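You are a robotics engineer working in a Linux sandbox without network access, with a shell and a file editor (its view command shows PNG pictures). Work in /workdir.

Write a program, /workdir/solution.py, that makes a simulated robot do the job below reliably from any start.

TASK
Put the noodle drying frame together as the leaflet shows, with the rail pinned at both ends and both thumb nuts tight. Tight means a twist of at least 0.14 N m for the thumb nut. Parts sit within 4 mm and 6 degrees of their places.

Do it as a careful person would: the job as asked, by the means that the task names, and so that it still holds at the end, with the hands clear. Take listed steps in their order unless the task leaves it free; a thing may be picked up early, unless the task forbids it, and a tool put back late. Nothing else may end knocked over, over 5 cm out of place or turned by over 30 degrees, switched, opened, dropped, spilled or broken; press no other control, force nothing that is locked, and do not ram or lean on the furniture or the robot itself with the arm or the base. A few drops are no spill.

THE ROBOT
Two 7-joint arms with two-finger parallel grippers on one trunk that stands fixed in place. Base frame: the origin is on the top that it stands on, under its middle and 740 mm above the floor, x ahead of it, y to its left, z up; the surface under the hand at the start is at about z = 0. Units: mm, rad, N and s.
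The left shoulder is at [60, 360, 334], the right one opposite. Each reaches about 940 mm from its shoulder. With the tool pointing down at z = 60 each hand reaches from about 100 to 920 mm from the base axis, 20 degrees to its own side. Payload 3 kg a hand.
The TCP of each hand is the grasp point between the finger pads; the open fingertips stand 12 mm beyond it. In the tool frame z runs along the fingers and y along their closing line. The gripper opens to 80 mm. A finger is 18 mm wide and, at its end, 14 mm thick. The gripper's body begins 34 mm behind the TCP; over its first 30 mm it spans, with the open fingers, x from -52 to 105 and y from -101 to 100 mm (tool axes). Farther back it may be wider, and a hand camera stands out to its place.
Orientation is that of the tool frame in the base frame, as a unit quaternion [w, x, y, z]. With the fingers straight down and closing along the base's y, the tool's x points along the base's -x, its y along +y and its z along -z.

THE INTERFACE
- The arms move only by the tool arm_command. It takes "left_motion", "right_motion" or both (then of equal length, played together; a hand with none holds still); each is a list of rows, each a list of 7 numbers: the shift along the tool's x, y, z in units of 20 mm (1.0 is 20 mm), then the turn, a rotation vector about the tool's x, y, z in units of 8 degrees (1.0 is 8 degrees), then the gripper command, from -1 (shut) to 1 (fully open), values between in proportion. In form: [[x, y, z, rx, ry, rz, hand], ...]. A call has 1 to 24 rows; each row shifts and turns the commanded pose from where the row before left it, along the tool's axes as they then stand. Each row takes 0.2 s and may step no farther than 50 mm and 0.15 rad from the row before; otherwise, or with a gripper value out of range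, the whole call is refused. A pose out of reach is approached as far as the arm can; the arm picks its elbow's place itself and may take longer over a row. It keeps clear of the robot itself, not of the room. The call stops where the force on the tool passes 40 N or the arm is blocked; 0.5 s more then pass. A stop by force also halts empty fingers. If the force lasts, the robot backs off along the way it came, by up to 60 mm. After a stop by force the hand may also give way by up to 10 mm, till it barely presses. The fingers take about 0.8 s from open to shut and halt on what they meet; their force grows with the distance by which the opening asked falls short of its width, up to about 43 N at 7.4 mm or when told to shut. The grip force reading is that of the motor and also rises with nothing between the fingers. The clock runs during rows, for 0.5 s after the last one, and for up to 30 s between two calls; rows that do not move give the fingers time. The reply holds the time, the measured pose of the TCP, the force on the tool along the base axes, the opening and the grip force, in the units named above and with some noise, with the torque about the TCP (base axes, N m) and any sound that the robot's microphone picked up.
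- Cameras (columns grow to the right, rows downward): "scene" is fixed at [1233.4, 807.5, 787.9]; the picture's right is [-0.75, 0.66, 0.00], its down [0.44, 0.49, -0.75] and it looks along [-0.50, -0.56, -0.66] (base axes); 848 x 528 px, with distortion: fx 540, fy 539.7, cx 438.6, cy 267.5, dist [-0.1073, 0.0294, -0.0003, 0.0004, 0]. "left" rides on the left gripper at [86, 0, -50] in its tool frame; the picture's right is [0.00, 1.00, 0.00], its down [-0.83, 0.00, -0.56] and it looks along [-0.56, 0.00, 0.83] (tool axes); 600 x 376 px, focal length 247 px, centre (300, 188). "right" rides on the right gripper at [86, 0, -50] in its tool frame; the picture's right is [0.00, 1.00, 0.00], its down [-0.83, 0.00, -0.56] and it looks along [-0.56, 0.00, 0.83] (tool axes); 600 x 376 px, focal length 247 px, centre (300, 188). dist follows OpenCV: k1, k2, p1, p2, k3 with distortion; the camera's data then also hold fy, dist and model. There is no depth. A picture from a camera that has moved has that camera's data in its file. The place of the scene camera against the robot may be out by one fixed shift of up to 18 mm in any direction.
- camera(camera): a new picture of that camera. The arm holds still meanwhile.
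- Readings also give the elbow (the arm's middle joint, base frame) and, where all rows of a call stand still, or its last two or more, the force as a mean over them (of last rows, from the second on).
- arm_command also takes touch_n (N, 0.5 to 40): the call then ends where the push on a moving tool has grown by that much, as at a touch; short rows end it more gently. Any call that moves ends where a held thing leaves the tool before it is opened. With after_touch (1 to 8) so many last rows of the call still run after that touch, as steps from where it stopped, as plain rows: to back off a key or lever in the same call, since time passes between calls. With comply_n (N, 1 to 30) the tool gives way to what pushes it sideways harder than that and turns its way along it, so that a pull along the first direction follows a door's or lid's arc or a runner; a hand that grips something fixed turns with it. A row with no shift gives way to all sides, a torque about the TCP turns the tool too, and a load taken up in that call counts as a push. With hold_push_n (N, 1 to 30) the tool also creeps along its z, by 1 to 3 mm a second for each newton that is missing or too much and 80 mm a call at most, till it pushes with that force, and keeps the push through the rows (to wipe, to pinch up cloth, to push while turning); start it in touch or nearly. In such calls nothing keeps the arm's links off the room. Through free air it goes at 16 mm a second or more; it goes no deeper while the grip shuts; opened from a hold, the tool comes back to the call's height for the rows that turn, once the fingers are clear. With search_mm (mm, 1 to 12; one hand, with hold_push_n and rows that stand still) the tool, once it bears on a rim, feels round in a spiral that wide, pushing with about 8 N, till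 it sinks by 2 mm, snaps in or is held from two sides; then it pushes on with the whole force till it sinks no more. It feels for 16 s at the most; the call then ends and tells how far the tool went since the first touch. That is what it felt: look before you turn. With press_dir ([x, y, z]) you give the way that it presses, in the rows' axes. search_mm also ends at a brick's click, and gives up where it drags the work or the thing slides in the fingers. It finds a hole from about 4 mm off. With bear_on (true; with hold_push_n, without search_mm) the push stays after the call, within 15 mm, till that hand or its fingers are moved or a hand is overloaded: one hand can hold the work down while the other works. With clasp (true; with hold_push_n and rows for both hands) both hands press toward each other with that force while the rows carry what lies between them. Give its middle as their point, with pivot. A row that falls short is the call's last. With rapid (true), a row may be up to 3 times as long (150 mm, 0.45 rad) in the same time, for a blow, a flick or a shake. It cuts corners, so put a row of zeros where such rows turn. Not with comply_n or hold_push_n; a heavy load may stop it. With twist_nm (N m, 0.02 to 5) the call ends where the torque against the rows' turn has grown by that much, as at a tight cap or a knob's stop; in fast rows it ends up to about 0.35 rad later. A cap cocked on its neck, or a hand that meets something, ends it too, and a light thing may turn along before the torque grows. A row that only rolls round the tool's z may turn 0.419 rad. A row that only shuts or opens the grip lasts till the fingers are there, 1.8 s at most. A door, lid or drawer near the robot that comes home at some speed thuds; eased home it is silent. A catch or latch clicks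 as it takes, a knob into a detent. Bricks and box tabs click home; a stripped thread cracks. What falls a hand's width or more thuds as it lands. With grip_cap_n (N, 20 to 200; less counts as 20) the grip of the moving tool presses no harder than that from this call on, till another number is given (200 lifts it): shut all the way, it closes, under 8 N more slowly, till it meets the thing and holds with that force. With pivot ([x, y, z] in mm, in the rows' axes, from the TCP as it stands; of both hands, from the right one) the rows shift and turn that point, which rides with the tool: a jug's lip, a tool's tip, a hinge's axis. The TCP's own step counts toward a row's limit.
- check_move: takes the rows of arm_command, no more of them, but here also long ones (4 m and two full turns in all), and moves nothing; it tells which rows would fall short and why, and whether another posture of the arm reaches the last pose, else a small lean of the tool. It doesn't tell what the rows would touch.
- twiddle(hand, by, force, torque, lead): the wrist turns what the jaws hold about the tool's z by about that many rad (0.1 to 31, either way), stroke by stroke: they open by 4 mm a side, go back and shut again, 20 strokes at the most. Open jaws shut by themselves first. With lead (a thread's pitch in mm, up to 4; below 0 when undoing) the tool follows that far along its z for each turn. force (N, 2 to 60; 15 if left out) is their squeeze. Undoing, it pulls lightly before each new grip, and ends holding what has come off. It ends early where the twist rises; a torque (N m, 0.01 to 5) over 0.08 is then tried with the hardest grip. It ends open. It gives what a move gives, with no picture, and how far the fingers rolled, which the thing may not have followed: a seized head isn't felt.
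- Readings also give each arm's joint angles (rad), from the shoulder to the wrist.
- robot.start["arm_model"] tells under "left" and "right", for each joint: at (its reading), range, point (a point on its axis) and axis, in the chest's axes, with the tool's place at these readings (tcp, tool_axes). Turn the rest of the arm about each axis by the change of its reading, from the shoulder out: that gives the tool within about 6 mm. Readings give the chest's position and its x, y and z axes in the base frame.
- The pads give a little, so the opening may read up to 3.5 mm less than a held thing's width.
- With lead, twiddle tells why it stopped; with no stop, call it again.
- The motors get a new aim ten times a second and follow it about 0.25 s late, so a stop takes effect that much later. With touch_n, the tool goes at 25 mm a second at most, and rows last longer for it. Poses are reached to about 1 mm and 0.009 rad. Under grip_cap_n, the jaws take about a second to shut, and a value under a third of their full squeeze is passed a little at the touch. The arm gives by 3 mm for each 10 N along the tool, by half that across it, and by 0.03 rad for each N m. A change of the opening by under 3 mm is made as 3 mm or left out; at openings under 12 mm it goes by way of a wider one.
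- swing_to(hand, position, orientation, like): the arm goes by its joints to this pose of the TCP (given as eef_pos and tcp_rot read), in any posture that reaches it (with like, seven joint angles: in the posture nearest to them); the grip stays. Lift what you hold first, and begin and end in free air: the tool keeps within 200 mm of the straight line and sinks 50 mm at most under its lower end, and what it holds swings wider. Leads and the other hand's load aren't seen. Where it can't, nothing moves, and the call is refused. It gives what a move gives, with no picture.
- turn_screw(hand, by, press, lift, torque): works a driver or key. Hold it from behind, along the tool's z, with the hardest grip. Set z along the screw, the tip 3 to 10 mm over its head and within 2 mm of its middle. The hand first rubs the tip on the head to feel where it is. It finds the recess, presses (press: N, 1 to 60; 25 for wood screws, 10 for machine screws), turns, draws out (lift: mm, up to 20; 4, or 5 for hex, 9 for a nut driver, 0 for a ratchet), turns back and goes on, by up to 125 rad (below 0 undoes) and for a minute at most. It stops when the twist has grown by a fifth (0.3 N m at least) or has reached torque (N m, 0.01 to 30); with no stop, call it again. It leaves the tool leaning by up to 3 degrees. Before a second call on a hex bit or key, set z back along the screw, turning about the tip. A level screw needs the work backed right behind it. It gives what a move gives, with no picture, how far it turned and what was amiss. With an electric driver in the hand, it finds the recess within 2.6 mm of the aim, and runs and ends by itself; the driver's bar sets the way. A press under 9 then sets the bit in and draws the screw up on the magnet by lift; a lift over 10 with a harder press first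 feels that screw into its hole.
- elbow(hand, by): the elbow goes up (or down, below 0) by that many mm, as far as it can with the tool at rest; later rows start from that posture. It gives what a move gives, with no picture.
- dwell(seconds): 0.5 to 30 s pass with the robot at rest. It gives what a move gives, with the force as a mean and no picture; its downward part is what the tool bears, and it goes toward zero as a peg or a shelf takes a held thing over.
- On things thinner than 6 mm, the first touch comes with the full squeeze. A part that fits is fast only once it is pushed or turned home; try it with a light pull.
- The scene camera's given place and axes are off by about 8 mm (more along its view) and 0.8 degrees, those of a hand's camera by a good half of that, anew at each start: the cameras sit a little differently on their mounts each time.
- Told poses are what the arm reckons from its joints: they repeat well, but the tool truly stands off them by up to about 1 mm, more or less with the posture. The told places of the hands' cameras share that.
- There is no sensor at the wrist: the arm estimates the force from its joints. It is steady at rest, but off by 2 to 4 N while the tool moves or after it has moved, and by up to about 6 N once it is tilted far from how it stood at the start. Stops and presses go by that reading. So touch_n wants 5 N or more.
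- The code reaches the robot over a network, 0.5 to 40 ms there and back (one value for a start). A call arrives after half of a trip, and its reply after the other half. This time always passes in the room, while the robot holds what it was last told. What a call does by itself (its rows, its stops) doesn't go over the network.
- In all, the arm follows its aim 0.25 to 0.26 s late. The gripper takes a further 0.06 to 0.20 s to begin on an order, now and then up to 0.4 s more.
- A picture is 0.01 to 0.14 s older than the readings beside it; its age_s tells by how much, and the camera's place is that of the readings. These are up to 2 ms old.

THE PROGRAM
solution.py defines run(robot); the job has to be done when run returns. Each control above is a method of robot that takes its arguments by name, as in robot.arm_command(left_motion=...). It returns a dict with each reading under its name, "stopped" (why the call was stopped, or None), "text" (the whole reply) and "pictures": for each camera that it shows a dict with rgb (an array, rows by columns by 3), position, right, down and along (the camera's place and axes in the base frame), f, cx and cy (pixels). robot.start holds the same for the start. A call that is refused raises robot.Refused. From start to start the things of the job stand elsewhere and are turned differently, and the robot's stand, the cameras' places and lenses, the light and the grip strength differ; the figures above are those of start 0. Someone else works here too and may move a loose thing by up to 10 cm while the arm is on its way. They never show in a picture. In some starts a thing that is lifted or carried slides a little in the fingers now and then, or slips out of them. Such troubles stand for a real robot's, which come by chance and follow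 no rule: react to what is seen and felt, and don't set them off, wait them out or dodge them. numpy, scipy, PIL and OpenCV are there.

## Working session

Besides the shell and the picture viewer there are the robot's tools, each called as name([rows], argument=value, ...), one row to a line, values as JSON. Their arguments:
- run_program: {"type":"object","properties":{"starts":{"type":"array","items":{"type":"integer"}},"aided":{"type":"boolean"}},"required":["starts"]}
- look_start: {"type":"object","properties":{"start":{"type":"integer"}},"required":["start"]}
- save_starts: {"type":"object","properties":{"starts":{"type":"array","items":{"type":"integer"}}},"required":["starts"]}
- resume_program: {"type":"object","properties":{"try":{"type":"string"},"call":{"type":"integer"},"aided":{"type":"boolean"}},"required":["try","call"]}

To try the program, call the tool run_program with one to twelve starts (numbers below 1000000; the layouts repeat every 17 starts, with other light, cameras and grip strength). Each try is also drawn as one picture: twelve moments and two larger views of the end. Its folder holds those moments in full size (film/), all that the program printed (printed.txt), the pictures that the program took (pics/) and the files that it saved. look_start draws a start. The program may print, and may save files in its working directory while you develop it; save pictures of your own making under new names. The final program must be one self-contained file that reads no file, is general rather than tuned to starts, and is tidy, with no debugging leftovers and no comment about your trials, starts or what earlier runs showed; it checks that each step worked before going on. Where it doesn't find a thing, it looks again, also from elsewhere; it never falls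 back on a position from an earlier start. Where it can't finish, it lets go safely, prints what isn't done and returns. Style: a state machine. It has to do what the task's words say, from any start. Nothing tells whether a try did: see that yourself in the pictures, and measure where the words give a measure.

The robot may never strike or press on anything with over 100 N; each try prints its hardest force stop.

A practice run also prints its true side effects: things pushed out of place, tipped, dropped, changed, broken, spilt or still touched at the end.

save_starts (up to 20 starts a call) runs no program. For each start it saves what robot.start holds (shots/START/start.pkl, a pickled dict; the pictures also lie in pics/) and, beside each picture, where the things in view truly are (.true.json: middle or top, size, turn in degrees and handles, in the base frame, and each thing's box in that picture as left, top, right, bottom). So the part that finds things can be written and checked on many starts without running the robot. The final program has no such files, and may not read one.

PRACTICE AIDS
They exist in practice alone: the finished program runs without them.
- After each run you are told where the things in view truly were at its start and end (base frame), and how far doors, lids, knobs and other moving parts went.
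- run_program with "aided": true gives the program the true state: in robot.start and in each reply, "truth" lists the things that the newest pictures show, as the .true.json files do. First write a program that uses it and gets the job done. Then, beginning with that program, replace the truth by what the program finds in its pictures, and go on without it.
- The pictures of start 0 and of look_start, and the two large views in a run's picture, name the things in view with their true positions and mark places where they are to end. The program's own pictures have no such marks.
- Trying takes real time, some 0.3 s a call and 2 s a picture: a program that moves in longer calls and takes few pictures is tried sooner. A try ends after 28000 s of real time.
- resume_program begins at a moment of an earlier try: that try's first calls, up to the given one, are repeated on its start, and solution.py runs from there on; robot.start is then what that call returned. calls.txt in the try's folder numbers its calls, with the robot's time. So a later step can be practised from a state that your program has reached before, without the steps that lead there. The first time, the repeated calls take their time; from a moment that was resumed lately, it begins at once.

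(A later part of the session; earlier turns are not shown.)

run_program(starts=[100,101,102,103,104,105,106,107,108,109,110,112], aided=true)

```text
start 100: the program ran to its end; ended at 840 s after 630 calls; force stops 0; side effects: none; picture: runs/041_start100/film.png
truly, at the start (base frame, mm): frame plank middle [567.0, 77.0, 14.0], turned 83.0 degrees; frame upright middle [690.0, 277.0, 8.0], turned 5.0 degrees; notched arm middle [714.0, 439.0, 11.0], turned 88.0 degrees; locking pin middle [801.0, 123.0, 26.0], turned 63.0 degrees; frame upright middle [742.0, 365.0, 8.0], turned 5.0 degrees; notched arm middle [754.0, 504.0, 11.0], turned 99.0 degrees; locking pin middle [832.0, 279.0, 24.0], turned -2.0 degrees; frame rail middle [724.0, 66.0, 10.0], turned 90.0 degrees; drying rod middle [694.0, -350.0, 16.0], turned 177.0 degrees; drying rod middle [696.0, -310.0, 16.0], turned 177.0 degrees; drying rod middle [698.0, -266.0, 16.0], turned 177.0 degrees; drying rod middle [701.0, -224.0, 16.0], turned 177.0 degrees; drying rod middle [703.0, -182.0, 16.0], turned 177.0 degrees; drying rod middle [706.0, -140.0, 16.0], turned 177.0 degrees; thumb nut middle [827.0, -57.0, 8.0], turned -59.0 degrees; thumb nut middle [773.0, -54.0, 8.0], turned -119.0 degrees
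truly, at the end (base frame, mm): frame plank middle [563.0, 35.0, 14.0], turned 83.0 degrees; frame upright middle [577.0, 147.0, 118.0], turned -97.0 degrees; notched arm middle [714.0, 439.0, 11.0], turned 88.0 degrees; locking pin middle [516.0, 337.0, 24.0], turned 98.0 degrees; frame upright middle [548.0, -83.0, 119.0], turned -97.0 degrees; notched arm middle [754.0, 504.0, 11.0], turned 99.0 degrees; locking pin middle [832.0, 279.0, 24.0], turned -2.0 degrees; frame rail middle [571.0, 77.0, 91.0], turned 85.0 degrees; drying rod middle [694.0, -350.0, 16.0], turned 177.0 degrees; drying rod middle [696.0, -310.0, 16.0], turned 177.0 degrees; drying rod middle [698.0, -266.0, 16.0], turned 177.0 degrees; drying rod middle [701.0, -224.0, 16.0], turned 177.0 degrees; drying rod middle [703.0, -182.0, 16.0], turned 177.0 degrees; drying rod middle [706.0, -140.0, 16.0], turned 177.0 degrees; thumb nut middle [695.0, -453.0, 8.0], turned -102.0 degrees; thumb nut middle [552.0, -454.0, 8.0], turned -166.0 degrees
Trouble: the rail is not where it was.
Trouble: the rail is not where it was.
Trouble: the rail is not where it was.
Trouble: the rail is not where it was.
Trouble: the place of the pin is not where it should be.
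Trouble: the place of the pin is not where it should be.
Trouble: the place of the pin is not where it should be.
Trouble: the place of the pin is not where it should be.
Trouble: the place of the pin is not where it should be.
Not done: rail, pin, pin, arm, arm, nut, nut, rod, rod, rod, rod, rod, rod

start 101: the program ran to its end; ended at 1280 s after 678 calls; force stops 0; side effects: none; picture: runs/041_start101/film.png
truly, at the start (base frame, mm): frame plank middle [597.0, 170.0, 14.0], turned 77.0 degrees; frame upright middle [739.0, 376.0, 8.0], turned 6.0 degrees; notched arm middle [730.0, 539.0, 11.0], turned 92.0 degrees; locking pin middle [787.0, 90.0, 24.0], turned -112.0 degrees; frame upright middle [675.0, 454.0, 8.0], turned 5.0 degrees; notched arm middle [742.0, 645.0, 11.0], turned 120.0 degrees; locking pin middle [803.0, 301.0, 24.0], turned 145.0 degrees; frame rail middle [750.0, 150.0, 10.0], turned 90.0 degrees; drying rod middle [649.0, -326.0, 16.0], turned 178.0 degrees; drying rod middle [650.0, -286.0, 16.0], turned 178.0 degrees; drying rod middle [652.0, -242.0, 16.0], turned 178.0 degrees; drying rod middle [653.0, -200.0, 16.0], turned 178.0 degrees; drying rod middle [655.0, -158.0, 16.0], turned 178.0 degrees; drying rod middle [656.0, -116.0, 16.0], turned 178.0 degrees; thumb nut middle [723.0, -43.0, 8.0], turned -82.0 degrees; thumb nut middle [836.0, 60.0, 8.0], turned 5.0 degrees
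truly, at the end (base frame, mm): frame plank middle [598.0, 169.0, 14.0], turned 77.0 degrees; frame upright middle [572.0, 58.0, 118.0], turned -103.0 degrees; notched arm middle [572.0, 57.0, 209.0], turned 77.0 degrees; locking pin middle [566.0, 39.0, 101.0], turned -107.0 degrees; frame upright middle [624.0, 281.0, 118.0], turned -104.0 degrees; notched arm middle [624.0, 281.0, 209.0], turned 77.0 degrees; locking pin middle [628.0, 299.0, 101.0], turned 109.0 degrees; frame rail middle [597.0, 169.0, 97.0], turned 77.0 degrees; drying rod middle [567.0, 177.0, 217.0], turned -103.0 degrees; drying rod middle [629.0, 163.0, 217.0], turned -103.0 degrees; drying rod middle [538.0, 183.0, 217.0], turned -103.0 degrees; drying rod middle [508.0, 191.0, 217.0], turned -103.0 degrees; drying rod middle [659.0, 155.0, 217.0], turned -103.0 degrees; drying rod middle [688.0, 148.0, 217.0], turned -103.0 degrees; thumb nut middle [572.0, 58.0, 228.0], turned -67.0 degrees; thumb nut middle [624.0, 281.0, 228.0], turned 45.0 degrees
Trouble: the fingers missed the arm.
The frame is together.

start 102: the program ran to its end; ended at 1521 s after 852 calls; force stops 0; side effects: none; picture: runs/041_start102/film.png
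truly, at the start (base frame, mm): frame plank middle [641.0, 121.0, 14.0], turned 84.0 degrees; frame upright middle [718.0, 329.0, 8.0], turned 1.0 degrees; notched arm middle [669.0, 643.0, 11.0], turned 90.0 degrees; locking pin middle [787.0, 139.0, 9.0], turned -140.0 degrees; frame upright middle [710.0, 417.0, 8.0], turned 14.0 degrees; notched arm middle [657.0, 548.0, 11.0], turned 70.0 degrees; locking pin middle [833.0, 271.0, 24.0], turned -141.0 degrees; frame rail middle [750.0, 127.0, 10.0], turned 87.0 degrees; drying rod middle [611.0, -346.0, 16.0], turned 167.0 degrees; drying rod middle [620.0, -307.0, 16.0], turned 167.0 degrees; drying rod middle [631.0, -264.0, 16.0], turned 167.0 degrees; drying rod middle [640.0, -223.0, 16.0], turned 167.0 degrees; drying rod middle [650.0, -182.0, 16.0], turned 167.0 degrees; drying rod middle [659.0, -141.0, 16.0], turned 167.0 degrees; thumb nut middle [870.0, 23.0, 8.0], turned 16.0 degrees; thumb nut middle [838.0, 87.0, 8.0], turned 0.0 degrees
truly, at the end (base frame, mm): frame plank middle [644.0, 120.0, 14.0], turned 83.0 degrees; frame upright middle [630.0, 6.0, 118.0], turned -97.0 degrees; notched arm middle [630.0, 6.0, 209.0], turned 83.0 degrees; frame upright middle [657.0, 235.0, 118.0], turned -97.0 degrees; notched arm middle [657.0, 235.0, 209.0], turned 83.0 degrees; locking pin middle [627.0, -12.0, 101.0], turned 18.0 degrees; frame rail middle [643.0, 120.0, 97.0], turned 83.0 degrees; drying rod middle [675.0, 115.0, 217.0], turned -97.0 degrees; drying rod middle [612.0, 125.0, 217.0], turned -97.0 degrees; drying rod middle [705.0, 113.0, 217.0], turned -97.0 degrees; drying rod middle [553.0, 131.0, 217.0], turned 83.0 degrees; drying rod middle [735.0, 109.0, 217.0], turned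 -97.0 degrees; drying rod middle [582.0, 128.0, 217.0], turned -97.0 degrees; thumb nut middle [657.0, 235.0, 228.0], turned 140.0 degrees; thumb nut middle [630.0, 6.0, 228.0], turned -21.0 degrees
Trouble: something has been moved.
Trouble: the rail does not sit in its place.
The frame is together.

start 103: the program ran to its end; ended at 1278 s after 675 calls; force stops 0; side effects: none; picture: runs/041_start103/film.png
truly, at the start (base frame, mm): frame plank middle [630.0, 128.0, 14.0], turned 84.0 degrees; frame upright middle [630.0, 364.0, 8.0], turned -6.0 degrees; notched arm middle [683.0, 531.0, 11.0], turned 98.0 degrees; locking pin middle [844.0, 123.0, 24.0], turned -23.0 degrees; frame upright middle [736.0, 450.0, 8.0], turned 1.0 degrees; notched arm middle [718.0, 643.0, 11.0], turned -103.0 degrees; locking pin middle [831.0, 294.0, 24.0], turned -75.0 degrees; frame rail middle [751.0, 101.0, 10.0], turned 87.0 degrees; drying rod middle [587.0, -319.0, 16.0], turned 179.0 degrees; drying rod middle [588.0, -279.0, 16.0], turned 179.0 degrees; drying rod middle [589.0, -235.0, 16.0], turned 179.0 degrees; drying rod middle [590.0, -193.0, 16.0], turned 179.0 degrees; drying rod middle [591.0, -151.0, 16.0], turned 179.0 degrees; drying rod middle [592.0, -109.0, 16.0], turned 179.0 degrees; thumb nut middle [836.0, -82.0, 8.0], turned 78.0 degrees; thumb nut middle [801.0, 71.0, 8.0], turned -14.0 degrees
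truly, at the end (base frame, mm): frame plank middle [633.0, 128.0, 14.0], turned 85.0 degrees; frame upright middle [644.0, 242.0, 118.0], turned -96.0 degrees; notched arm middle [622.0, 13.0, 209.0], turned 85.0 degrees; locking pin middle [620.0, -5.0, 101.0], turned 6.0 degrees; frame upright middle [622.0, 13.0, 118.0], turned -96.0 degrees; notched arm middle [644.0, 242.0, 209.0], turned -95.0 degrees; locking pin middle [646.0, 261.0, 101.0], turned -91.0 degrees; frame rail middle [633.0, 128.0, 97.0], turned 85.0 degrees; drying rod middle [602.0, 131.0, 217.0], turned -95.0 degrees; drying rod middle [542.0, 136.0, 217.0], turned -96.0 degrees; drying rod middle [572.0, 133.0, 217.0], turned -95.0 degrees; drying rod middle [695.0, 123.0, 217.0], turned -95.0 degrees; drying rod middle [724.0, 118.0, 217.0], turned -95.0 degrees; drying rod middle [665.0, 125.0, 217.0], turned -96.0 degrees; thumb nut middle [622.0, 13.0, 228.0], turned 6.0 degrees; thumb nut middle [644.0, 242.0, 228.0], turned 50.0 degrees
The frame is together.

start 104: the program ran to its end; ended at 1424 s after 852 calls; force stops 0; side effects: none; picture: runs/041_start104/film.png
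truly, at the start (base frame, mm): frame plank middle [645.0, 156.0, 14.0], turned 82.0 degrees; frame upright middle [691.0, 377.0, 8.0], turned 0.0 degrees; notched arm middle [739.0, 521.0, 11.0], turned -87.0 degrees; locking pin middle [817.0, 202.0, 26.0], turned 90.0 degrees; frame upright middle [690.0, 448.0, 8.0], turned 3.0 degrees; notched arm middle [617.0, 631.0, 11.0], turned 87.0 degrees; locking pin middle [850.0, 311.0, 24.0], turned 171.0 degrees; frame rail middle [762.0, 149.0, 10.0], turned 87.0 degrees; drying rod middle [691.0, -308.0, 16.0], turned 175.0 degrees; drying rod middle [694.0, -268.0, 16.0], turned 175.0 degrees; drying rod middle [699.0, -224.0, 16.0], turned 175.0 degrees; drying rod middle [703.0, -183.0, 16.0], turned 175.0 degrees; drying rod middle [707.0, -141.0, 16.0], turned 175.0 degrees; drying rod middle [711.0, -99.0, 16.0], turned 175.0 degrees; thumb nut middle [747.0, -43.0, 8.0], turned -110.0 degrees; thumb nut middle [833.0, 67.0, 8.0], turned -143.0 degrees
truly, at the end (base frame, mm): frame plank middle [648.0, 165.0, 14.0], turned 82.0 degrees; frame upright middle [664.0, 279.0, 118.0], turned -99.0 degrees; notched arm middle [632.0, 51.0, 209.0], turned -98.0 degrees; locking pin middle [667.0, 297.0, 101.0], turned 81.0 degrees; frame upright middle [632.0, 51.0, 118.0], turned -98.0 degrees; notched arm middle [665.0, 278.0, 209.0], turned 81.0 degrees; locking pin middle [629.0, 33.0, 101.0], turned -56.0 degrees; frame rail middle [648.0, 165.0, 97.0], turned 82.0 degrees; drying rod middle [587.0, 172.0, 217.0], turned -98.0 degrees; drying rod middle [680.0, 159.0, 217.0], turned -98.0 degrees; drying rod middle [617.0, 170.0, 217.0], turned -98.0 degrees; drying rod middle [709.0, 155.0, 217.0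], turned -98.0 degrees; drying rod middle [740.0, 152.0, 217.0], turned -98.0 degrees; drying rod middle [558.0, 177.0, 217.0], turned -98.0 degrees; thumb nut middle [664.0, 279.0, 228.0], turned -72.0 degrees; thumb nut middle [632.0, 51.0, 228.0], turned -97.0 degrees
Trouble: the pin does not sit in the fingers as it should.
Trouble: no hand can get at the arm in the frame.
The frame is together.

start 105: the program ran to its end; ended at 1186 s after 616 calls; force stops 0; side effects: none; picture: runs/041_start105/film.png
truly, at the start (base frame, mm): frame plank middle [563.0, 115.0, 14.0], turned -94.0 degrees; frame upright middle [735.0, 324.0, 8.0], turned 4.0 degrees; notched arm middle [648.0, 491.0, 11.0], turned 81.0 degrees; locking pin middle [811.0, 72.0, 24.0], turned -95.0 degrees; frame upright middle [705.0, 407.0, 8.0], turned -1.0 degrees; notched arm middle [736.0, 644.0, 11.0], turned -25.0 degrees; locking pin middle [807.0, 256.0, 24.0], turned 110.0 degrees; frame rail middle [729.0, 111.0, 10.0], turned -94.0 degrees; drying rod middle [635.0, -354.0, 16.0], turned 167.0 degrees; drying rod middle [643.0, -315.0, 16.0], turned 167.0 degrees; drying rod middle [653.0, -272.0, 16.0], turned 167.0 degrees; drying rod middle [662.0, -231.0, 16.0], turned 167.0 degrees; drying rod middle [671.0, -190.0, 16.0], turned 167.0 degrees; drying rod middle [681.0, -149.0, 16.0], turned 167.0 degrees; thumb nut middle [814.0, -42.0, 8.0], turned 158.0 degrees; thumb nut middle [830.0, 15.0, 8.0], turned -40.0 degrees
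truly, at the end (base frame, mm): frame plank middle [564.0, 114.0, 14.0], turned -95.0 degrees; frame upright middle [554.0, 0.0, 118.0], turned -96.0 degrees; notched arm middle [554.0, -1.0, 209.0], turned 85.0 degrees; locking pin middle [552.0, -21.0, 101.0], turned -66.0 degrees; frame upright middle [574.0, 229.0, 118.0], turned -95.0 degrees; notched arm middle [574.0, 229.0, 209.0], turned -95.0 degrees; locking pin middle [576.0, 246.0, 101.0], turned 93.0 degrees; frame rail middle [564.0, 112.0, 97.0], turned -95.0 degrees; drying rod middle [655.0, 107.0, 217.0], turned -95.0 degrees; drying rod middle [625.0, 110.0, 217.0], turned -95.0 degrees; drying rod middle [532.0, 118.0, 217.0], turned -95.0 degrees; drying rod middle [595.0, 112.0, 217.0], turned -95.0 degrees; drying rod middle [502.0, 120.0, 217.0], turned -95.0 degrees; drying rod middle [472.0, 122.0, 217.0], turned 85.0 degrees; thumb nut middle [554.0, 0.0, 228.0], turned 32.0 degrees; thumb nut middle [574.0, 229.0, 228.0], turned 22.0 degrees
The frame is together.

start 106: the program ran to its end; ended at 1535 s after 817 calls; force stops 0; side effects: none; picture: runs/041_start106/film.png
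truly, at the start (base frame, mm): frame plank middle [385.0, -127.0, 14.0], turned -84.0 degrees; frame upright middle [439.0, 116.0, 8.0], turned 13.0 degrees; notched arm middle [420.0, 272.0, 11.0], turned 90.0 degrees; locking pin middle [519.0, 45.0, 24.0], turned -21.0 degrees; frame upright middle [447.0, 207.0, 8.0], turned 6.0 degrees; notched arm middle [288.0, 415.0, 11.0], turned 105.0 degrees; locking pin middle [598.0, 114.0, 24.0], turned -104.0 degrees; frame rail middle [502.0, -160.0, 10.0], turned 90.0 degrees; drying rod middle [425.0, -568.0, 16.0], turned -179.0 degrees; drying rod middle [424.0, -529.0, 16.0], turned -179.0 degrees; drying rod middle [423.0, -485.0, 16.0], turned -179.0 degrees; drying rod middle [422.0, -443.0, 16.0], turned -179.0 degrees; drying rod middle [421.0, -401.0, 16.0], turned -179.0 degrees; drying rod middle [420.0, -359.0, 16.0], turned -179.0 degrees; thumb nut middle [583.0, -216.0, 8.0], turned 2.0 degrees; thumb nut middle [584.0, -148.0, 8.0], turned -72.0 degrees
truly, at the end (base frame, mm): frame plank middle [386.0, -128.0, 14.0], turned -84.0 degrees; frame upright middle [374.0, -14.0, 118.0], turned -84.0 degrees; notched arm middle [374.0, -13.0, 209.0], turned 96.0 degrees; locking pin middle [373.0, 5.0, 101.0], turned 158.0 degrees; frame upright middle [399.0, -242.0, 118.0], turned -84.0 degrees; notched arm middle [399.0, -242.0, 209.0], turned 96.0 degrees; locking pin middle [402.0, -261.0, 101.0], turned -131.0 degrees; frame rail middle [387.0, -128.0, 97.0], turned -84.0 degrees; drying rod middle [479.0, -118.0, 217.0], turned -84.0 degrees; drying rod middle [448.0, -120.0, 217.0], turned -84.0 degrees; drying rod middle [419.0, -123.0, 217.0], turned -84.0 degrees; drying rod middle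 [325.0, -135.0, 217.0], turned -84.0 degrees; drying rod middle [356.0, -132.0, 217.0], turned -84.0 degrees; drying rod middle [295.0, -138.0, 217.0], turned -84.0 degrees; thumb nut middle [399.0, -242.0, 228.0], turned -112.0 degrees; thumb nut middle [374.0, -14.0, 228.0], turned -51.0 degrees
Trouble: the fingers missed the nut.
The frame is together.

start 107: the program ran to its end; ended at 1490 s after 829 calls; force stops 0; side effects: none; picture: runs/041_start107/film.png
truly, at the start (base frame, mm): frame plank middle [591.0, 135.0, 14.0], turned 104.0 degrees; frame upright middle [687.0, 360.0, 8.0], turned 9.0 degrees; notched arm middle [843.0, 459.0, 11.0], turned -176.0 degrees; locking pin middle [777.0, 270.0, 24.0], turned 166.0 degrees; frame upright middle [660.0, 474.0, 8.0], turned 0.0 degrees; notched arm middle [631.0, 707.0, 11.0], turned -165.0 degrees; locking pin middle [879.0, 316.0, 24.0], turned -168.0 degrees; frame rail middle [726.0, 143.0, 10.0], turned 87.0 degrees; drying rod middle [646.0, -307.0, 16.0], turned 169.0 degrees; drying rod middle [654.0, -268.0, 16.0], turned 169.0 degrees; drying rod middle [662.0, -225.0, 16.0], turned 169.0 degrees; drying rod middle [671.0, -183.0, 16.0], turned 169.0 degrees; drying rod middle [679.0, -142.0, 16.0], turned 169.0 degrees; drying rod middle [687.0, -101.0, 16.0], turned 169.0 degrees; thumb nut middle [778.0, 138.0, 8.0], turned -87.0 degrees; thumb nut middle [803.0, 59.0, 8.0], turned 100.0 degrees
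truly, at the end (base frame, mm): frame plank middle [591.0, 135.0, 14.0], turned 104.0 degrees; frame upright middle [564.0, 247.0, 118.0], turned -76.0 degrees; notched arm middle [619.0, 23.0, 209.0], turned 104.0 degrees; locking pin middle [559.0, 263.0, 101.0], turned 160.0 degrees; frame upright middle [619.0, 23.0, 118.0], turned -77.0 degrees; notched arm middle [564.0, 248.0, 209.0], turned 104.0 degrees; locking pin middle [624.0, 4.0, 101.0], turned 96.0 degrees; frame rail middle [592.0, 134.0, 97.0], turned 104.0 degrees; drying rod middle [561.0, 128.0, 217.0], turned -76.0 degrees; drying rod middle [653.0, 149.0, 217.0], turned 104.0 degrees; drying rod middle [532.0, 121.0, 217.0], turned -76.0 degrees; drying rod middle [681.0, 158.0, 217.0], turned -76.0 degrees; drying rod middle [623.0, 143.0, 217.0], turned 104.0 degrees; drying rod middle [503.0, 113.0, 217.0], turned 104.0 degrees; thumb nut middle [619.0, 23.0, 228.0], turned -174.0 degrees; thumb nut middle [564.0, 247.0, 228.0], turned 161.0 degrees
Trouble: something has been moved.
Trouble: the nut has slipped out of the fingers.
Trouble: the nut does not go in.
Trouble: something is in the way where the nut was to be put down.
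Trouble: something is in the way where the nut was to be put down.
The frame is together.

start 108: the program ran to its end; ended at 1320 s after 700 calls; force stops 0; side effects: none; picture: runs/041_start108/film.png
truly, at the start (base frame, mm): frame plank middle [643.0, 164.0, 14.0], turned 97.0 degrees; frame upright middle [672.0, 366.0, 8.0], turned 5.0 degrees; notched arm middle [682.0, 545.0, 11.0], turned 95.0 degrees; locking pin middle [860.0, 127.0, 24.0], turned 61.0 degrees; frame upright middle [703.0, 453.0, 8.0], turned -3.0 degrees; notched arm middle [523.0, 675.0, 11.0], turned -136.0 degrees; locking pin middle [813.0, 303.0, 24.0], turned 20.0 degrees; frame rail middle [755.0, 142.0, 10.0], turned 89.0 degrees; drying rod middle [657.0, -324.0, 16.0], turned 178.0 degrees; drying rod middle [659.0, -284.0, 16.0], turned 178.0 degrees; drying rod middle [661.0, -240.0, 16.0], turned 178.0 degrees; drying rod middle [663.0, -198.0, 16.0], turned 178.0 degrees; drying rod middle [665.0, -156.0, 16.0], turned 178.0 degrees; drying rod middle [666.0, -114.0, 16.0], turned 178.0 degrees; thumb nut middle [822.0, -23.0, 8.0], turned 51.0 degrees; thumb nut middle [806.0, 98.0, 8.0], turned 103.0 degrees
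truly, at the end (base frame, mm): frame plank middle [643.0, 165.0, 14.0], turned 98.0 degrees; frame upright middle [628.0, 279.0, 118.0], turned -82.0 degrees; notched arm middle [658.0, 50.0, 209.0], turned 97.0 degrees; locking pin middle [661.0, 33.0, 101.0], turned 137.0 degrees; frame upright middle [658.0, 50.0, 118.0], turned -82.0 degrees; notched arm middle [628.0, 279.0, 209.0], turned 97.0 degrees; frame rail middle [643.0, 165.0, 97.0], turned 98.0 degrees; drying rod middle [676.0, 168.0, 217.0], turned -83.0 degrees; drying rod middle [612.0, 160.0, 217.0], turned -83.0 degrees; drying rod middle [553.0, 152.0, 217.0], turned -83.0 degrees; drying rod middle [583.0, 156.0, 217.0], turned -83.0 degrees; drying rod middle [734.0, 176.0, 217.0], turned -83.0 degrees; drying rod middle [705.0, 173.0, 217.0], turned -83.0 degrees; thumb nut middle [658.0, 50.0, 228.0], turned -19.0 degrees; thumb nut middle [628.0, 279.0, 228.0], turned -179.0 degrees
Trouble: something has been moved.
The frame is together.

start 109: the program ran to its end; ended at 1229 s after 653 calls; force stops 0; side effects: none; picture: runs/041_start109/film.png
truly, at the start (base frame, mm): frame plank middle [642.0, 236.0, 14.0], turned 95.0 degrees; frame upright middle [706.0, 456.0, 8.0], turned 8.0 degrees; notched arm middle [563.0, 627.0, 11.0], turned -87.0 degrees; locking pin middle [834.0, 284.0, 26.0], turned 88.0 degrees; frame upright middle [663.0, 536.0, 8.0], turned -1.0 degrees; notched arm middle [743.0, 758.0, 11.0], turned -51.0 degrees; locking pin middle [850.0, 431.0, 24.0], turned -169.0 degrees; frame rail middle [743.0, 231.0, 10.0], turned 89.0 degrees; drying rod middle [660.0, -216.0, 16.0], turned 164.0 degrees; drying rod middle [671.0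, -178.0, 16.0], turned 164.0 degrees; drying rod middle [684.0, -136.0, 16.0], turned 164.0 degrees; drying rod middle [696.0, -95.0, 16.0], turned 164.0 degrees; drying rod middle [708.0, -55.0, 16.0], turned 164.0 degrees; drying rod middle [720.0, -15.0, 16.0], turned 164.0 degrees; thumb nut middle [790.0, 115.0, 8.0], turned 39.0 degrees; thumb nut middle [833.0, 179.0, 8.0], turned -165.0 degrees
truly, at the end (base frame, mm): frame plank middle [644.0, 236.0, 14.0], turned 95.0 degrees; frame upright middle [634.0, 351.0, 118.0], turned -86.0 degrees; notched arm middle [634.0, 351.0, 209.0], turned -85.0 degrees; locking pin middle [654.0, 101.0, 101.0], turned -102.0 degrees; frame upright middle [653.0, 121.0, 118.0], turned -86.0 degrees; notched arm middle [653.0, 122.0, 209.0], turned -85.0 degrees; locking pin middle [632.0, 368.0, 101.0], turned 154.0 degrees; frame rail middle [644.0, 234.0, 97.0], turned -85.0 degrees; drying rod middle [552.0, 227.0, 217.0], turned -85.0 degrees; drying rod middle [612.0, 233.0, 217.0], turned -85.0 degrees; drying rod middle [582.0, 230.0, 217.0], turned -85.0 degrees; drying rod middle [676.0, 238.0, 217.0], turned -85.0 degrees; drying rod middle [705.0, 240.0, 217.0], turned -85.0 degrees; drying rod middle [736.0, 244.0, 217.0], turned 95.0 degrees; thumb nut middle [634.0, 351.0, 228.0], turned 58.0 degrees; thumb nut middle [653.0, 121.0, 228.0], turned -177.0 degrees
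Trouble: something has been moved.
The frame is together.

start 110: the program ran to its end; ended at 1194 s after 645 calls; force stops 0; side effects: none; picture: runs/041_start110/film.png
truly, at the start (base frame, mm): frame plank middle [623.0, 222.0, 14.0], turned 98.0 degrees; frame upright middle [690.0, 470.0, 8.0], turned 3.0 degrees; notched arm middle [649.0, 626.0, 11.0], turned 88.0 degrees; locking pin middle [832.0, 237.0, 24.0], turned 133.0 degrees; frame upright middle [711.0, 539.0, 8.0], turned 3.0 degrees; notched arm middle [619.0, 743.0, 11.0], turned -86.0 degrees; locking pin middle [858.0, 438.0, 24.0], turned 147.0 degrees; frame rail middle [745.0, 251.0, 10.0], turned 92.0 degrees; drying rod middle [714.0, -210.0, 16.0], turned -167.0 degrees; drying rod middle [705.0, -171.0, 16.0], turned -167.0 degrees; drying rod middle [696.0, -128.0, 16.0], turned -167.0 degrees; drying rod middle [686.0, -87.0, 16.0], turned -167.0 degrees; drying rod middle [677.0, -46.0, 16.0], turned -167.0 degrees; drying rod middle [668.0, -5.0, 16.0], turned -167.0 degrees; thumb nut middle [820.0, 77.0, 8.0], turned -46.0 degrees; thumb nut middle [860.0, 169.0, 8.0], turned -103.0 degrees
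truly, at the end (base frame, mm): frame plank middle [624.0, 220.0, 14.0], turned 98.0 degrees; frame upright middle [640.0, 107.0, 118.0], turned -82.0 degrees; notched arm middle [608.0, 335.0, 209.0], turned 98.0 degrees; frame upright middle [608.0, 334.0, 118.0], turned -82.0 degrees; notched arm middle [640.0, 107.0, 209.0], turned -82.0 degrees; locking pin middle [605.0, 353.0, 101.0], turned 123.0 degrees; frame rail middle [623.0, 220.0, 97.0], turned 98.0 degrees; drying rod middle [533.0, 208.0, 217.0], turned -82.0 degrees; drying rod middle [563.0, 212.0, 217.0], turned -82.0 degrees; drying rod middle [686.0, 228.0, 217.0], turned -82.0 degrees; drying rod middle [715.0, 234.0, 217.0], turned -82.0 degrees; drying rod middle [656.0, 225.0, 217.0], turned -82.0 degrees; drying rod middle [592.0, 215.0, 217.0], turned -82.0 degrees; thumb nut middle [608.0, 334.0, 228.0], turned 15.0 degrees; thumb nut middle [640.0, 107.0, 228.0], turned 139.0 degrees
The frame is together.

start 112: the program ran to its end; ended at 1284 s after 665 calls; force stops 0; side effects: none; picture: runs/041_start112/film.png
truly, at the start (base frame, mm): frame plank middle [640.0, 273.0, 14.0], turned 93.0 degrees; frame upright middle [658.0, 476.0, 8.0], turned -2.0 degrees; notched arm middle [725.0, 629.0, 11.0], turned 98.0 degrees; locking pin middle [834.0, 208.0, 24.0], turned 168.0 degrees; frame upright middle [698.0, 556.0, 8.0], turned 6.0 degrees; notched arm middle [680.0, 787.0, 11.0], turned -85.0 degrees; locking pin middle [871.0, 313.0, 24.0], turned -140.0 degrees; frame rail middle [741.0, 250.0, 10.0], turned 87.0 degrees; drying rod middle [668.0, -209.0, 16.0], turned -163.0 degrees; drying rod middle [657.0, -171.0, 16.0], turned -163.0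 degrees; drying rod middle [643.0, -129.0, 16.0], turned -163.0 degrees; drying rod middle [631.0, -89.0, 16.0], turned -163.0 degrees; drying rod middle [618.0, -49.0, 16.0], turned -163.0 degrees; drying rod middle [606.0, -9.0, 16.0], turned -163.0 degrees; thumb nut middle [834.0, 107.0, 8.0], turned 89.0 degrees; thumb nut middle [808.0, 156.0, 8.0], turned -57.0 degrees
truly, at the end (base frame, mm): frame plank middle [641.0, 274.0, 14.0], turned 92.0 degrees; frame upright middle [636.0, 389.0, 118.0], turned -88.0 degrees; notched arm middle [645.0, 159.0, 209.0], turned 92.0 degrees; frame upright middle [645.0, 159.0, 118.0], turned 92.0 degrees; notched arm middle [636.0, 389.0, 209.0], turned -88.0 degrees; locking pin middle [637.0, 406.0, 101.0], turned -159.0 degrees; frame rail middle [641.0, 272.0, 97.0], turned 92.0 degrees; drying rod middle [549.0, 269.0, 217.0], turned 92.0 degrees; drying rod middle [578.0, 273.0, 217.0], turned -88.0 degrees; drying rod middle [733.0, 277.0, 217.0], turned -88.0 degrees; drying rod middle [609.0, 274.0, 217.0], turned -88.0 degrees; drying rod middle [673.0, 274.0, 217.0], turned 92.0 degrees; drying rod middle [702.0, 278.0, 217.0], turned -88.0 degrees; thumb nut middle [636.0, 389.0, 228.0], turned -180.0 degrees; thumb nut middle [645.0, 159.0, 228.0], turned -56.0 degrees
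The frame is together.
```

```bash
cd /workdir && grep JUDGE runs/041*/log.txt | cut -c6-200; grep -n -e STATE -e PLAN -e TROUBLE -e "look tip" -e SHIFTED -e SLID -e "STOP the" -e REACH -e LOCATE -e ASTRAY -e "^seated" runs/041_start100/log.txt | sed -n '/PLAN rail/,$p' | cut -c1-200 | head -70
```

```text
041_start100/log.txt:JUDGE upright 3.0 3.2 | rail 43.2 | pin 442.9 196.4 | arm 579.6 376.0 | nut 433.8 643.4 | rod 264.2 273.9 286.3 320.7 339.8 360.4 t 839.4 yaw [0, 0] [2] [5, 16] [-86, -86, -8
041_start101/log.txt:JUDGE upright 2.1 1.1 | rail 1.1 | pin 2.0 0.8 | arm 1.0 1.0 | nut 2.0 1.0 | rod 0.5 0.6 1.2 0.8 0.5 1.4 t 1280.0 yaw [0, -1] [0] [0, 0] [0, 0, 0, 0, 0, 0]
041_start102/log.txt:JUDGE upright 1.2 1.2 | rail 1.1 | pin 1.3 1.4 | arm 1.1 1.1 | nut 1.1 1.1 | rod 0.4 0.8 1.4 1.1 0.7 0.4 t 1521.0 yaw [0, 0] [0] [0, 0] [0, 0, 0, 0, 0, 0]
041_start103/log.txt:JUDGE upright 1.2 1.9 | rail 0.5 | pin 1.5 1.5 | arm 1.1 1.8 | nut 1.1 1.8 | rod 2.1 0.5 0.3 0.9 0.9 0.7 t 1277.5 yaw [-1, -1] [0] [0, 0] [0, -1, 0, 0, 0, -1]
041_start104/log.txt:JUDGE upright 1.0 1.0 | rail 0.5 | pin 0.9 0.9 | arm 0.9 2.1 | nut 0.9 0.9 | rod 0.9 1.4 1.6 0.9 1.7 1.4 t 1424.4 yaw [-1, 0] [0] [0, -1] [0, 0, 0, 0, 0, 0]
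041_start105/log.txt:JUDGE upright 0.8 1.6 | rail 2.1 | pin 1.6 1.6 | arm 0.6 0.6 | nut 0.6 1.6 | rod 0.4 0.7 1.2 1.2 1.6 1.2 t 1186.4 yaw [-1, 0] [0] [0, 0] [0, 0, 0, 0, 0, 0]
041_start106/log.txt:JUDGE upright 1.5 1.7 | rail 1.1 | pin 1.2 2.1 | arm 0.4 1.6 | nut 1.4 1.6 | rod 0.7 0.9 1.9 2.0 1.6 1.6 t 1534.7 yaw [0, 0] [0] [0, 0] [0, 0, 0, 0, 0, 0]
041_start107/log.txt:JUDGE upright 0.7 1.3 | rail 1.5 | pin 1.2 2.1 | arm 0.6 1.2 | nut 0.6 1.2 | rod 1.1 2.1 1.0 1.3 1.5 1.3 t 1489.8 yaw [0, -1] [0] [0, 0] [0, 0, 0, 0, 0, 0]
041_start108/log.txt:JUDGE upright 1.3 1.5 | rail 0.5 | pin 1.1 0.9 | arm 1.2 1.4 | nut 1.2 1.4 | rod 1.8 0.9 2.0 0.9 1.5 1.1 t 1320.3 yaw [0, 0] [0] [-1, -1] [-1, -1, -1, -1, -1, -1]
041_start109/log.txt:JUDGE upright 1.3 0.8 | rail 2.1 | pin 2.3 1.6 | arm 1.9 0.6 | nut 1.2 0.6 | rod 0.4 1.6 0.8 0.3 0.7 1.1 t 1229.4 yaw [-1, -1] [0] [0, 0] [0, 0, 0, 0, 0, 0]
041_start110/log.txt:JUDGE upright 1.9 1.0 | rail 1.1 | pin 1.9 0.7 | arm 1.9 0.2 | nut 1.9 0.9 | rod 1.2 0.9 0.7 0.7 0.8 0.8 t 1193.9 yaw [0, 0] [0] [0, 0] [0, 0, 0, 0, 0, 0]
041_start112/log.txt:JUDGE upright 1.1 1.4 | rail 2.1 | pin 266.1 2.1 | arm 0.9 1.3 | nut 0.9 1.3 | rod 0.3 2.1 1.1 1.1 1.6 1.8 t 1283.8 yaw [0, 0] [0] [0, 0] [0, 0, 0, 0, 0, 0]
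230:PLAN rail left 1.22 [724.36  66.69   9.9 ] [ 140.     -0.      7.29 -175.72   -0.01   38.95] False cpu 87.9
231:STATE pick
246:STATE join
263:  look tip [-161.58   -0.58   -0.17] w1 [-0.31 -0.19] inhand [-124.03    0.6    65.5    -0.28 -154.92    0.04] plank [568.15  77.42   0.21   0.02  -0.01  82.83]
273:  look tip [-143.96   -0.85    0.19] w1 [-0.95  0.23] inhand [-124.05    0.67   65.34   -0.34 -154.96   -0.01] plank [568.16  77.38   0.27   0.02  -0.01  82.83]
283:  look tip [-130.29   -1.23    0.27] w1 [-1.26  0.3 ] inhand [-124.08    0.86   65.22   -0.45 -155.01   -0.03] plank [568.42  76.99   0.75   0.02  -0.02  82.85]
293:  look tip [-143.79   -0.06    0.59] w1 [-0.14  0.63] inhand [-124.03    0.69   65.38   -0.38 -154.96   -0.1 ] plank [568.42  77.05   0.7    0.02  -0.02  82.82]
303:  look tip [-130.38   -0.26    0.62] w1 [-0.3   0.64] inhand [-124.04    0.85   65.4    -0.45 -154.95   -0.13] plank [568.43  76.97   0.8    0.03  -0.02  82.85]
313:  look tip [-112.64   -0.58    0.28] w1 [-0.58  0.28] inhand [-124.05    0.75   65.32   -0.41 -154.97   -0.19] plank [568.52  76.91   0.92   0.03  -0.02  82.84]
323:  look tip [-69.75  -0.81   0.68] w1 [-0.74  0.58] inhand [-123.85    0.6    65.66   -0.32 -154.81   -0.21] plank [568.46  76.98   0.71   0.02  -0.01  82.83]
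333:  look tip [-19.99  -0.84   0.4 ] w1 [-0.67  0.32] inhand [-123.87    0.72   65.76   -0.38 -154.77   -0.21] plank [568.13  77.26   0.26   0.02   0.    82.86]
343:  look tip [35.27 -1.36  0.98] w1 [-1.71  0.83] inhand [-123.9     0.66   65.81   -0.34 -154.75   -0.23] plank [567.93  77.12   0.2    0.02   0.01  82.91]
353:  look tip [87.82 -1.96  0.19] w1 [-2.84  0.92] inhand [-123.95    0.07   66.42   -0.08 -154.53   -0.35] plank [567.97  77.03  -0.03   0.     0.01  82.93]
363:  look tip [101.65  -2.92   0.19] w1 [-3.45  1.13] inhand [-123.9    -0.01   66.54   -0.04 -154.52   -0.44] plank [567.92  76.79   0.02  -0.     0.02  82.95]
373:  look tip [88.26 -1.26 -1.26] w1 [-3.44  0.91] inhand [-123.8    -0.26   67.      0.07 -154.33   -0.51] plank [567.72  76.89   0.07   0.     0.01  82.97]
383:  look tip [102.39   1.33  -0.36] w1 [-3.15  0.43] inhand [-123.85   -0.42   66.9     0.13 -154.43   -0.61] plank [567.92  76.81   0.06  -0.     0.02  82.94]
393:  look tip [87.96  1.33 -0.74] w1 [-2.74  0.16] inhand [-123.56   -0.62   67.04    0.19 -154.28   -0.71] plank [567.87  76.77   0.19   0.     0.01  82.97]
403:  look tip [101.82   0.42   0.85] w1 [-2.74  0.47] inhand [-123.63   -0.39   66.89    0.1  -154.33   -0.71] plank [567.86  76.76   0.08  -0.     0.02  82.92]
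413:  look tip [88.07 -0.51 -0.31] w1 [-3.18  0.24] inhand [-123.55   -0.46   66.91    0.1  -154.32   -0.74] plank [567.84  76.91   0.07   0.     0.01  82.93]
423:  look tip [102.08   0.55  -0.21] w1 [-2.23  0.11] inhand [-123.56   -0.46   66.83    0.1  -154.34   -0.8 ] plank [567.84  76.75   0.16   0.     0.02  82.96]
432:SHIFTED plank [567.16  74.13  -0.03   0.01   0.01  83.16] [566.32  68.09  -0.14   0.     0.03  83.09] 459 617
433:SHIFTED upright [-116.25    0.17   28.05    0.14    0.68   -0.05] [-115.75   -0.03   28.25   -0.65   -2.02   -0.5 ] 617 738
435:  look tip [109.55   0.62  -0.14] w1 [-1.59  0.43] inhand [-123.46   -0.67   67.23    0.2  -154.2    -0.9 ] plank [566.44  68.33   0.01  -0.     0.05  83.14]
447:SHIFTED upright [-115.99   -0.07   28.18    0.05   -2.34    1.38] [-115.57   -0.01   28.41   -0.37    0.18    0.1 ] 710 815
449:  look tip [87.77 -1.43  0.59] w1 [-2.31 -0.11] inhand [-123.37   -1.37   66.91    0.52 -154.29   -1.02] plank [566.2   67.95   0.14   0.02   0.03  83.15]
459:  look tip [102.66  -3.06   0.55] w1 [-3.62  0.28] inhand [-123.88   -2.19   67.4     0.96 -154.21   -1.16] plank [566.36  68.12   0.05   0.01   0.01  83.13]
468:SHIFTED upright [116.23  -0.02  28.7   -0.46  -1.63   1.17] [115.95   0.3   28.63  -0.15   0.49   0.21] 740 808
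470:  look tip [87.69  0.5  -0.7 ] w1 [-3.    0.08] inhand [-123.52   -2.58   67.44    1.14 -154.14   -1.24] plank [566.44  67.92   0.08   0.01   0.02  83.07]
480:  look tip [103.    -0.34  -0.81] w1 [-2.96 -0.11] inhand [-124.02   -3.13   67.96    1.44 -154.04   -1.34] plank [566.28  68.38   0.02   0.01   0.01  83.1 ]
489:SHIFTED plank [565.62  65.25  -0.32   0.04  -0.01  83.23] [565.04  60.66  -0.11   0.04   0.    83.24] 606 729
491:  look tip [110.15  -0.3    0.07] w1 [-2.34 -0.27] inhand [-123.76   -3.28   68.06    1.52 -153.97   -1.35] plank [565.04  60.66  -0.11   0.04   0.    83.24]
500:SHIFTED upright [-115.99    0.02   28.16    0.03    1.86   -1.56] [-115.57   -0.02   28.35   -0.41    0.16    0.11] 677 817
502:  look tip [87.48 -1.27 -1.87] w1 [-3.11 -0.58] inhand [-123.28   -3.44   68.21    1.54 -153.82   -1.41] plank [565.19  60.59   0.1    0.01   0.03  83.31]
512:  look tip [102.56  -1.09   0.1 ] w1 [-2.89 -0.24] inhand [-123.71   -3.67   68.37    1.69 -153.83   -1.45] plank [565.23  60.53  -0.05   0.01   0.01  83.31]
521:SHIFTED upright [116.11  -0.06  28.52  -0.06  -0.78   0.41] [115.95   0.12  28.6    0.06  -0.02  -0.2 ] 753 822
523:  look tip [87.76  0.8  -3.33] w1 [-2.64 -0.83] inhand [-123.27   -3.55   68.12    1.58 -153.85   -1.5 ] plank [565.22  60.28   0.06   0.01   0.03  83.26]
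533:  look tip [102.3    0.37  -1.18] w1 [-2.68 -0.4 ] inhand [-123.96   -3.75   67.99    1.76 -153.99   -1.54] plank [565.13  60.66  -0.09   0.01   0.01  83.31]
542:SHIFTED plank [564.61  57.46  -0.25   0.04  -0.02  83.34] [564.14  53.69  -0.05   0.05  -0.    83.35] 607 719
543:SHIFTED upright [-116.16    0.01   28.04    0.69    1.6    -0.61] [-116.25   -0.03   28.45    0.49   -0.85   -0.69] 719 744
545:  look tip [110.43   0.38  -0.6 ] w1 [-2.44 -0.41] inhand [-124.66   -3.79   66.99    1.82 -154.5    -1.54] plank [564.18  53.48  -0.02   0.04   0.02  83.38]
554:SHIFTED plank [564.47  53.71   0.19   0.02   0.01  83.38] [564.45  53.65   0.2    0.02   0.03  83.38] 662 819
556:  look tip [89.33 -1.2   1.35] w1 [-2.78 -0.76] inhand [-125.3    -3.98   67.36    1.99 -154.49   -1.59] plank [564.45  53.65   0.2    0.02   0.03  83.38]
566:  look tip [101.22  -0.37   2.65] w1 [-2.24 -0.1 ] inhand [-125.24   -3.82   67.17    1.94 -154.54   -1.6 ] plank [564.45  53.56  -0.04   0.01   0.02  83.37]
575:SHIFTED upright [116.21  -0.08  28.41  -0.39  -2.16   0.86] [116.04   0.28  28.63   0.12   1.73  -0.38] 711 813
577:  look tip [89.15 -1.89  1.57] w1 [-3.15 -0.52] inhand [-125.75   -4.03   67.37    2.04 -154.55   -1.64] plank [564.34  53.63   0.02   0.01   0.04  83.41]
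587:  look tip [102.85  -0.94   1.56] w1 [-2.5  -0.25] inhand [-126.17   -4.13   67.57    2.09 -154.55   -1.66] plank [564.38  53.87  -0.17   0.01   0.02  83.38]
596:SHIFTED upright [116.16  -0.15  28.27  -0.33  -2.51   0.5 ] [115.99   0.15  28.57   0.09   1.4   -0.2 ] 696 822
598:  look tip [87.89  0.75  1.49] w1 [-2.75 -0.65] inhand [-126.21   -4.06   67.54    2.01 -154.57   -1.67] plank [564.43  53.5   -0.02   0.01   0.04  83.34]
608:  look tip [102.52   1.06   1.67] w1 [-2.13 -0.75] inhand [-126.83   -4.23   67.82    2.08 -154.59   -1.69] plank [564.59  53.82   0.07   0.01   0.02  83.33]
617:SHIFTED upright [116.31  -0.32  28.55  -0.01  -0.08   0.78] [116.06  -0.11  28.55   0.09   1.06   0.01] 738 810
619:  look tip [88.07  0.27  1.17] w1 [-2.47 -0.78] inhand [-126.66   -4.05   67.68    2.02 -154.64   -1.67] plank [564.37  53.42   0.     0.01   0.04  83.34]
629:  look tip [103.75   0.33   1.08] w1 [-2.57 -0.72] inhand [-127.4    -4.35   68.12    2.12 -154.61   -1.71] plank [564.38  53.77  -0.05   0.01   0.02  83.36]
638:SHIFTED upright [-116.22   -0.     28.14    0.67    1.26   -0.19] [-116.31   -0.05   28.32    0.5    -1.25    0.04] 729 751
640:  look tip [113.3    0.91   1.27] w1 [-2.38 -0.57] inhand [-127.28   -4.26   68.15    2.1  -154.55   -1.68] plank [563.93  49.02   0.04   0.     0.04  83.41]
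649:SHIFTED upright [-115.48   -0.09   28.19    0.61   -2.11    0.25] [-115.71   -0.13   28.26    0.33    0.05    0.44] 749 764
651:  look tip [89.09  0.69  0.31] w1 [-2.73 -1.03] inhand [-128.1    -4.61   68.69    2.22 -154.5    -1.73] plank [563.87  49.11   0.11   0.03   0.04  83.43]
661:  look tip [102.7    0.76   0.56] w1 [-2.77 -0.77] inhand [-128.77   -4.76   69.01    2.26 -154.5    -1.74] plank [563.89  49.24  -0.06   0.02   0.02  83.41]
671:  look tip [88.56  0.09 -0.21] w1 [-3.4  -1.09] inhand [-129.15   -4.87   69.35    2.27 -154.45   -1.75] plank [563.77  49.31   0.03   0.02   0.01  83.44]
681:  look tip [102.35   1.03   1.11] w1 [-3.07 -0.5 ] inhand [-129.4    -4.71   69.3     2.17 -154.49   -1.74] plank [563.89  49.05   0.16   0.02   0.01  83.42]
690:SHIFTED upright [116.25  -0.34  28.46  -0.01  -1.71   0.98] [116.06  -0.11  28.56   0.01   0.03   0.25] 672 748
692:  look tip [88.53  1.1  -2.85] w1 [-3.01 -1.2 ] inhand [-129.6    -4.61   69.44    2.11 -154.51   -1.72] plank [563.97  48.98   0.1    0.02   0.04  83.38]
702:  look tip [102.66   1.82  -0.04] w1 [-2.27 -0.81] inhand [-129.69   -4.51   69.42    2.07 -154.51   -1.69] plank [563.82  49.09  -0.06   0.01   0.02  83.42]
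711:SHIFTED upright [-116.17   -0.     28.3     0.29   -0.13   -0.1 ] [-115.74   -0.01   28.47   -0.82   -2.18    0.13] 728 811
713:  look tip [116.21   2.7    0.16] w1 [-2.18 -0.46] inhand [-129.61   -4.35   69.55    2.   -154.47   -1.67] plank [563.67  47.34  -0.13  -0.     0.05  83.41]
717:STATE choose
719:STATE settle
730:SHIFTED plank [563.84  46.29   0.04  -0.02   0.    83.23] [562.47  34.96  -0.07  -0.02   0.02  83.07] 252 451
732:TROUBLE the rail is not where it was
733:STATE recover
736:STATE inspect
```

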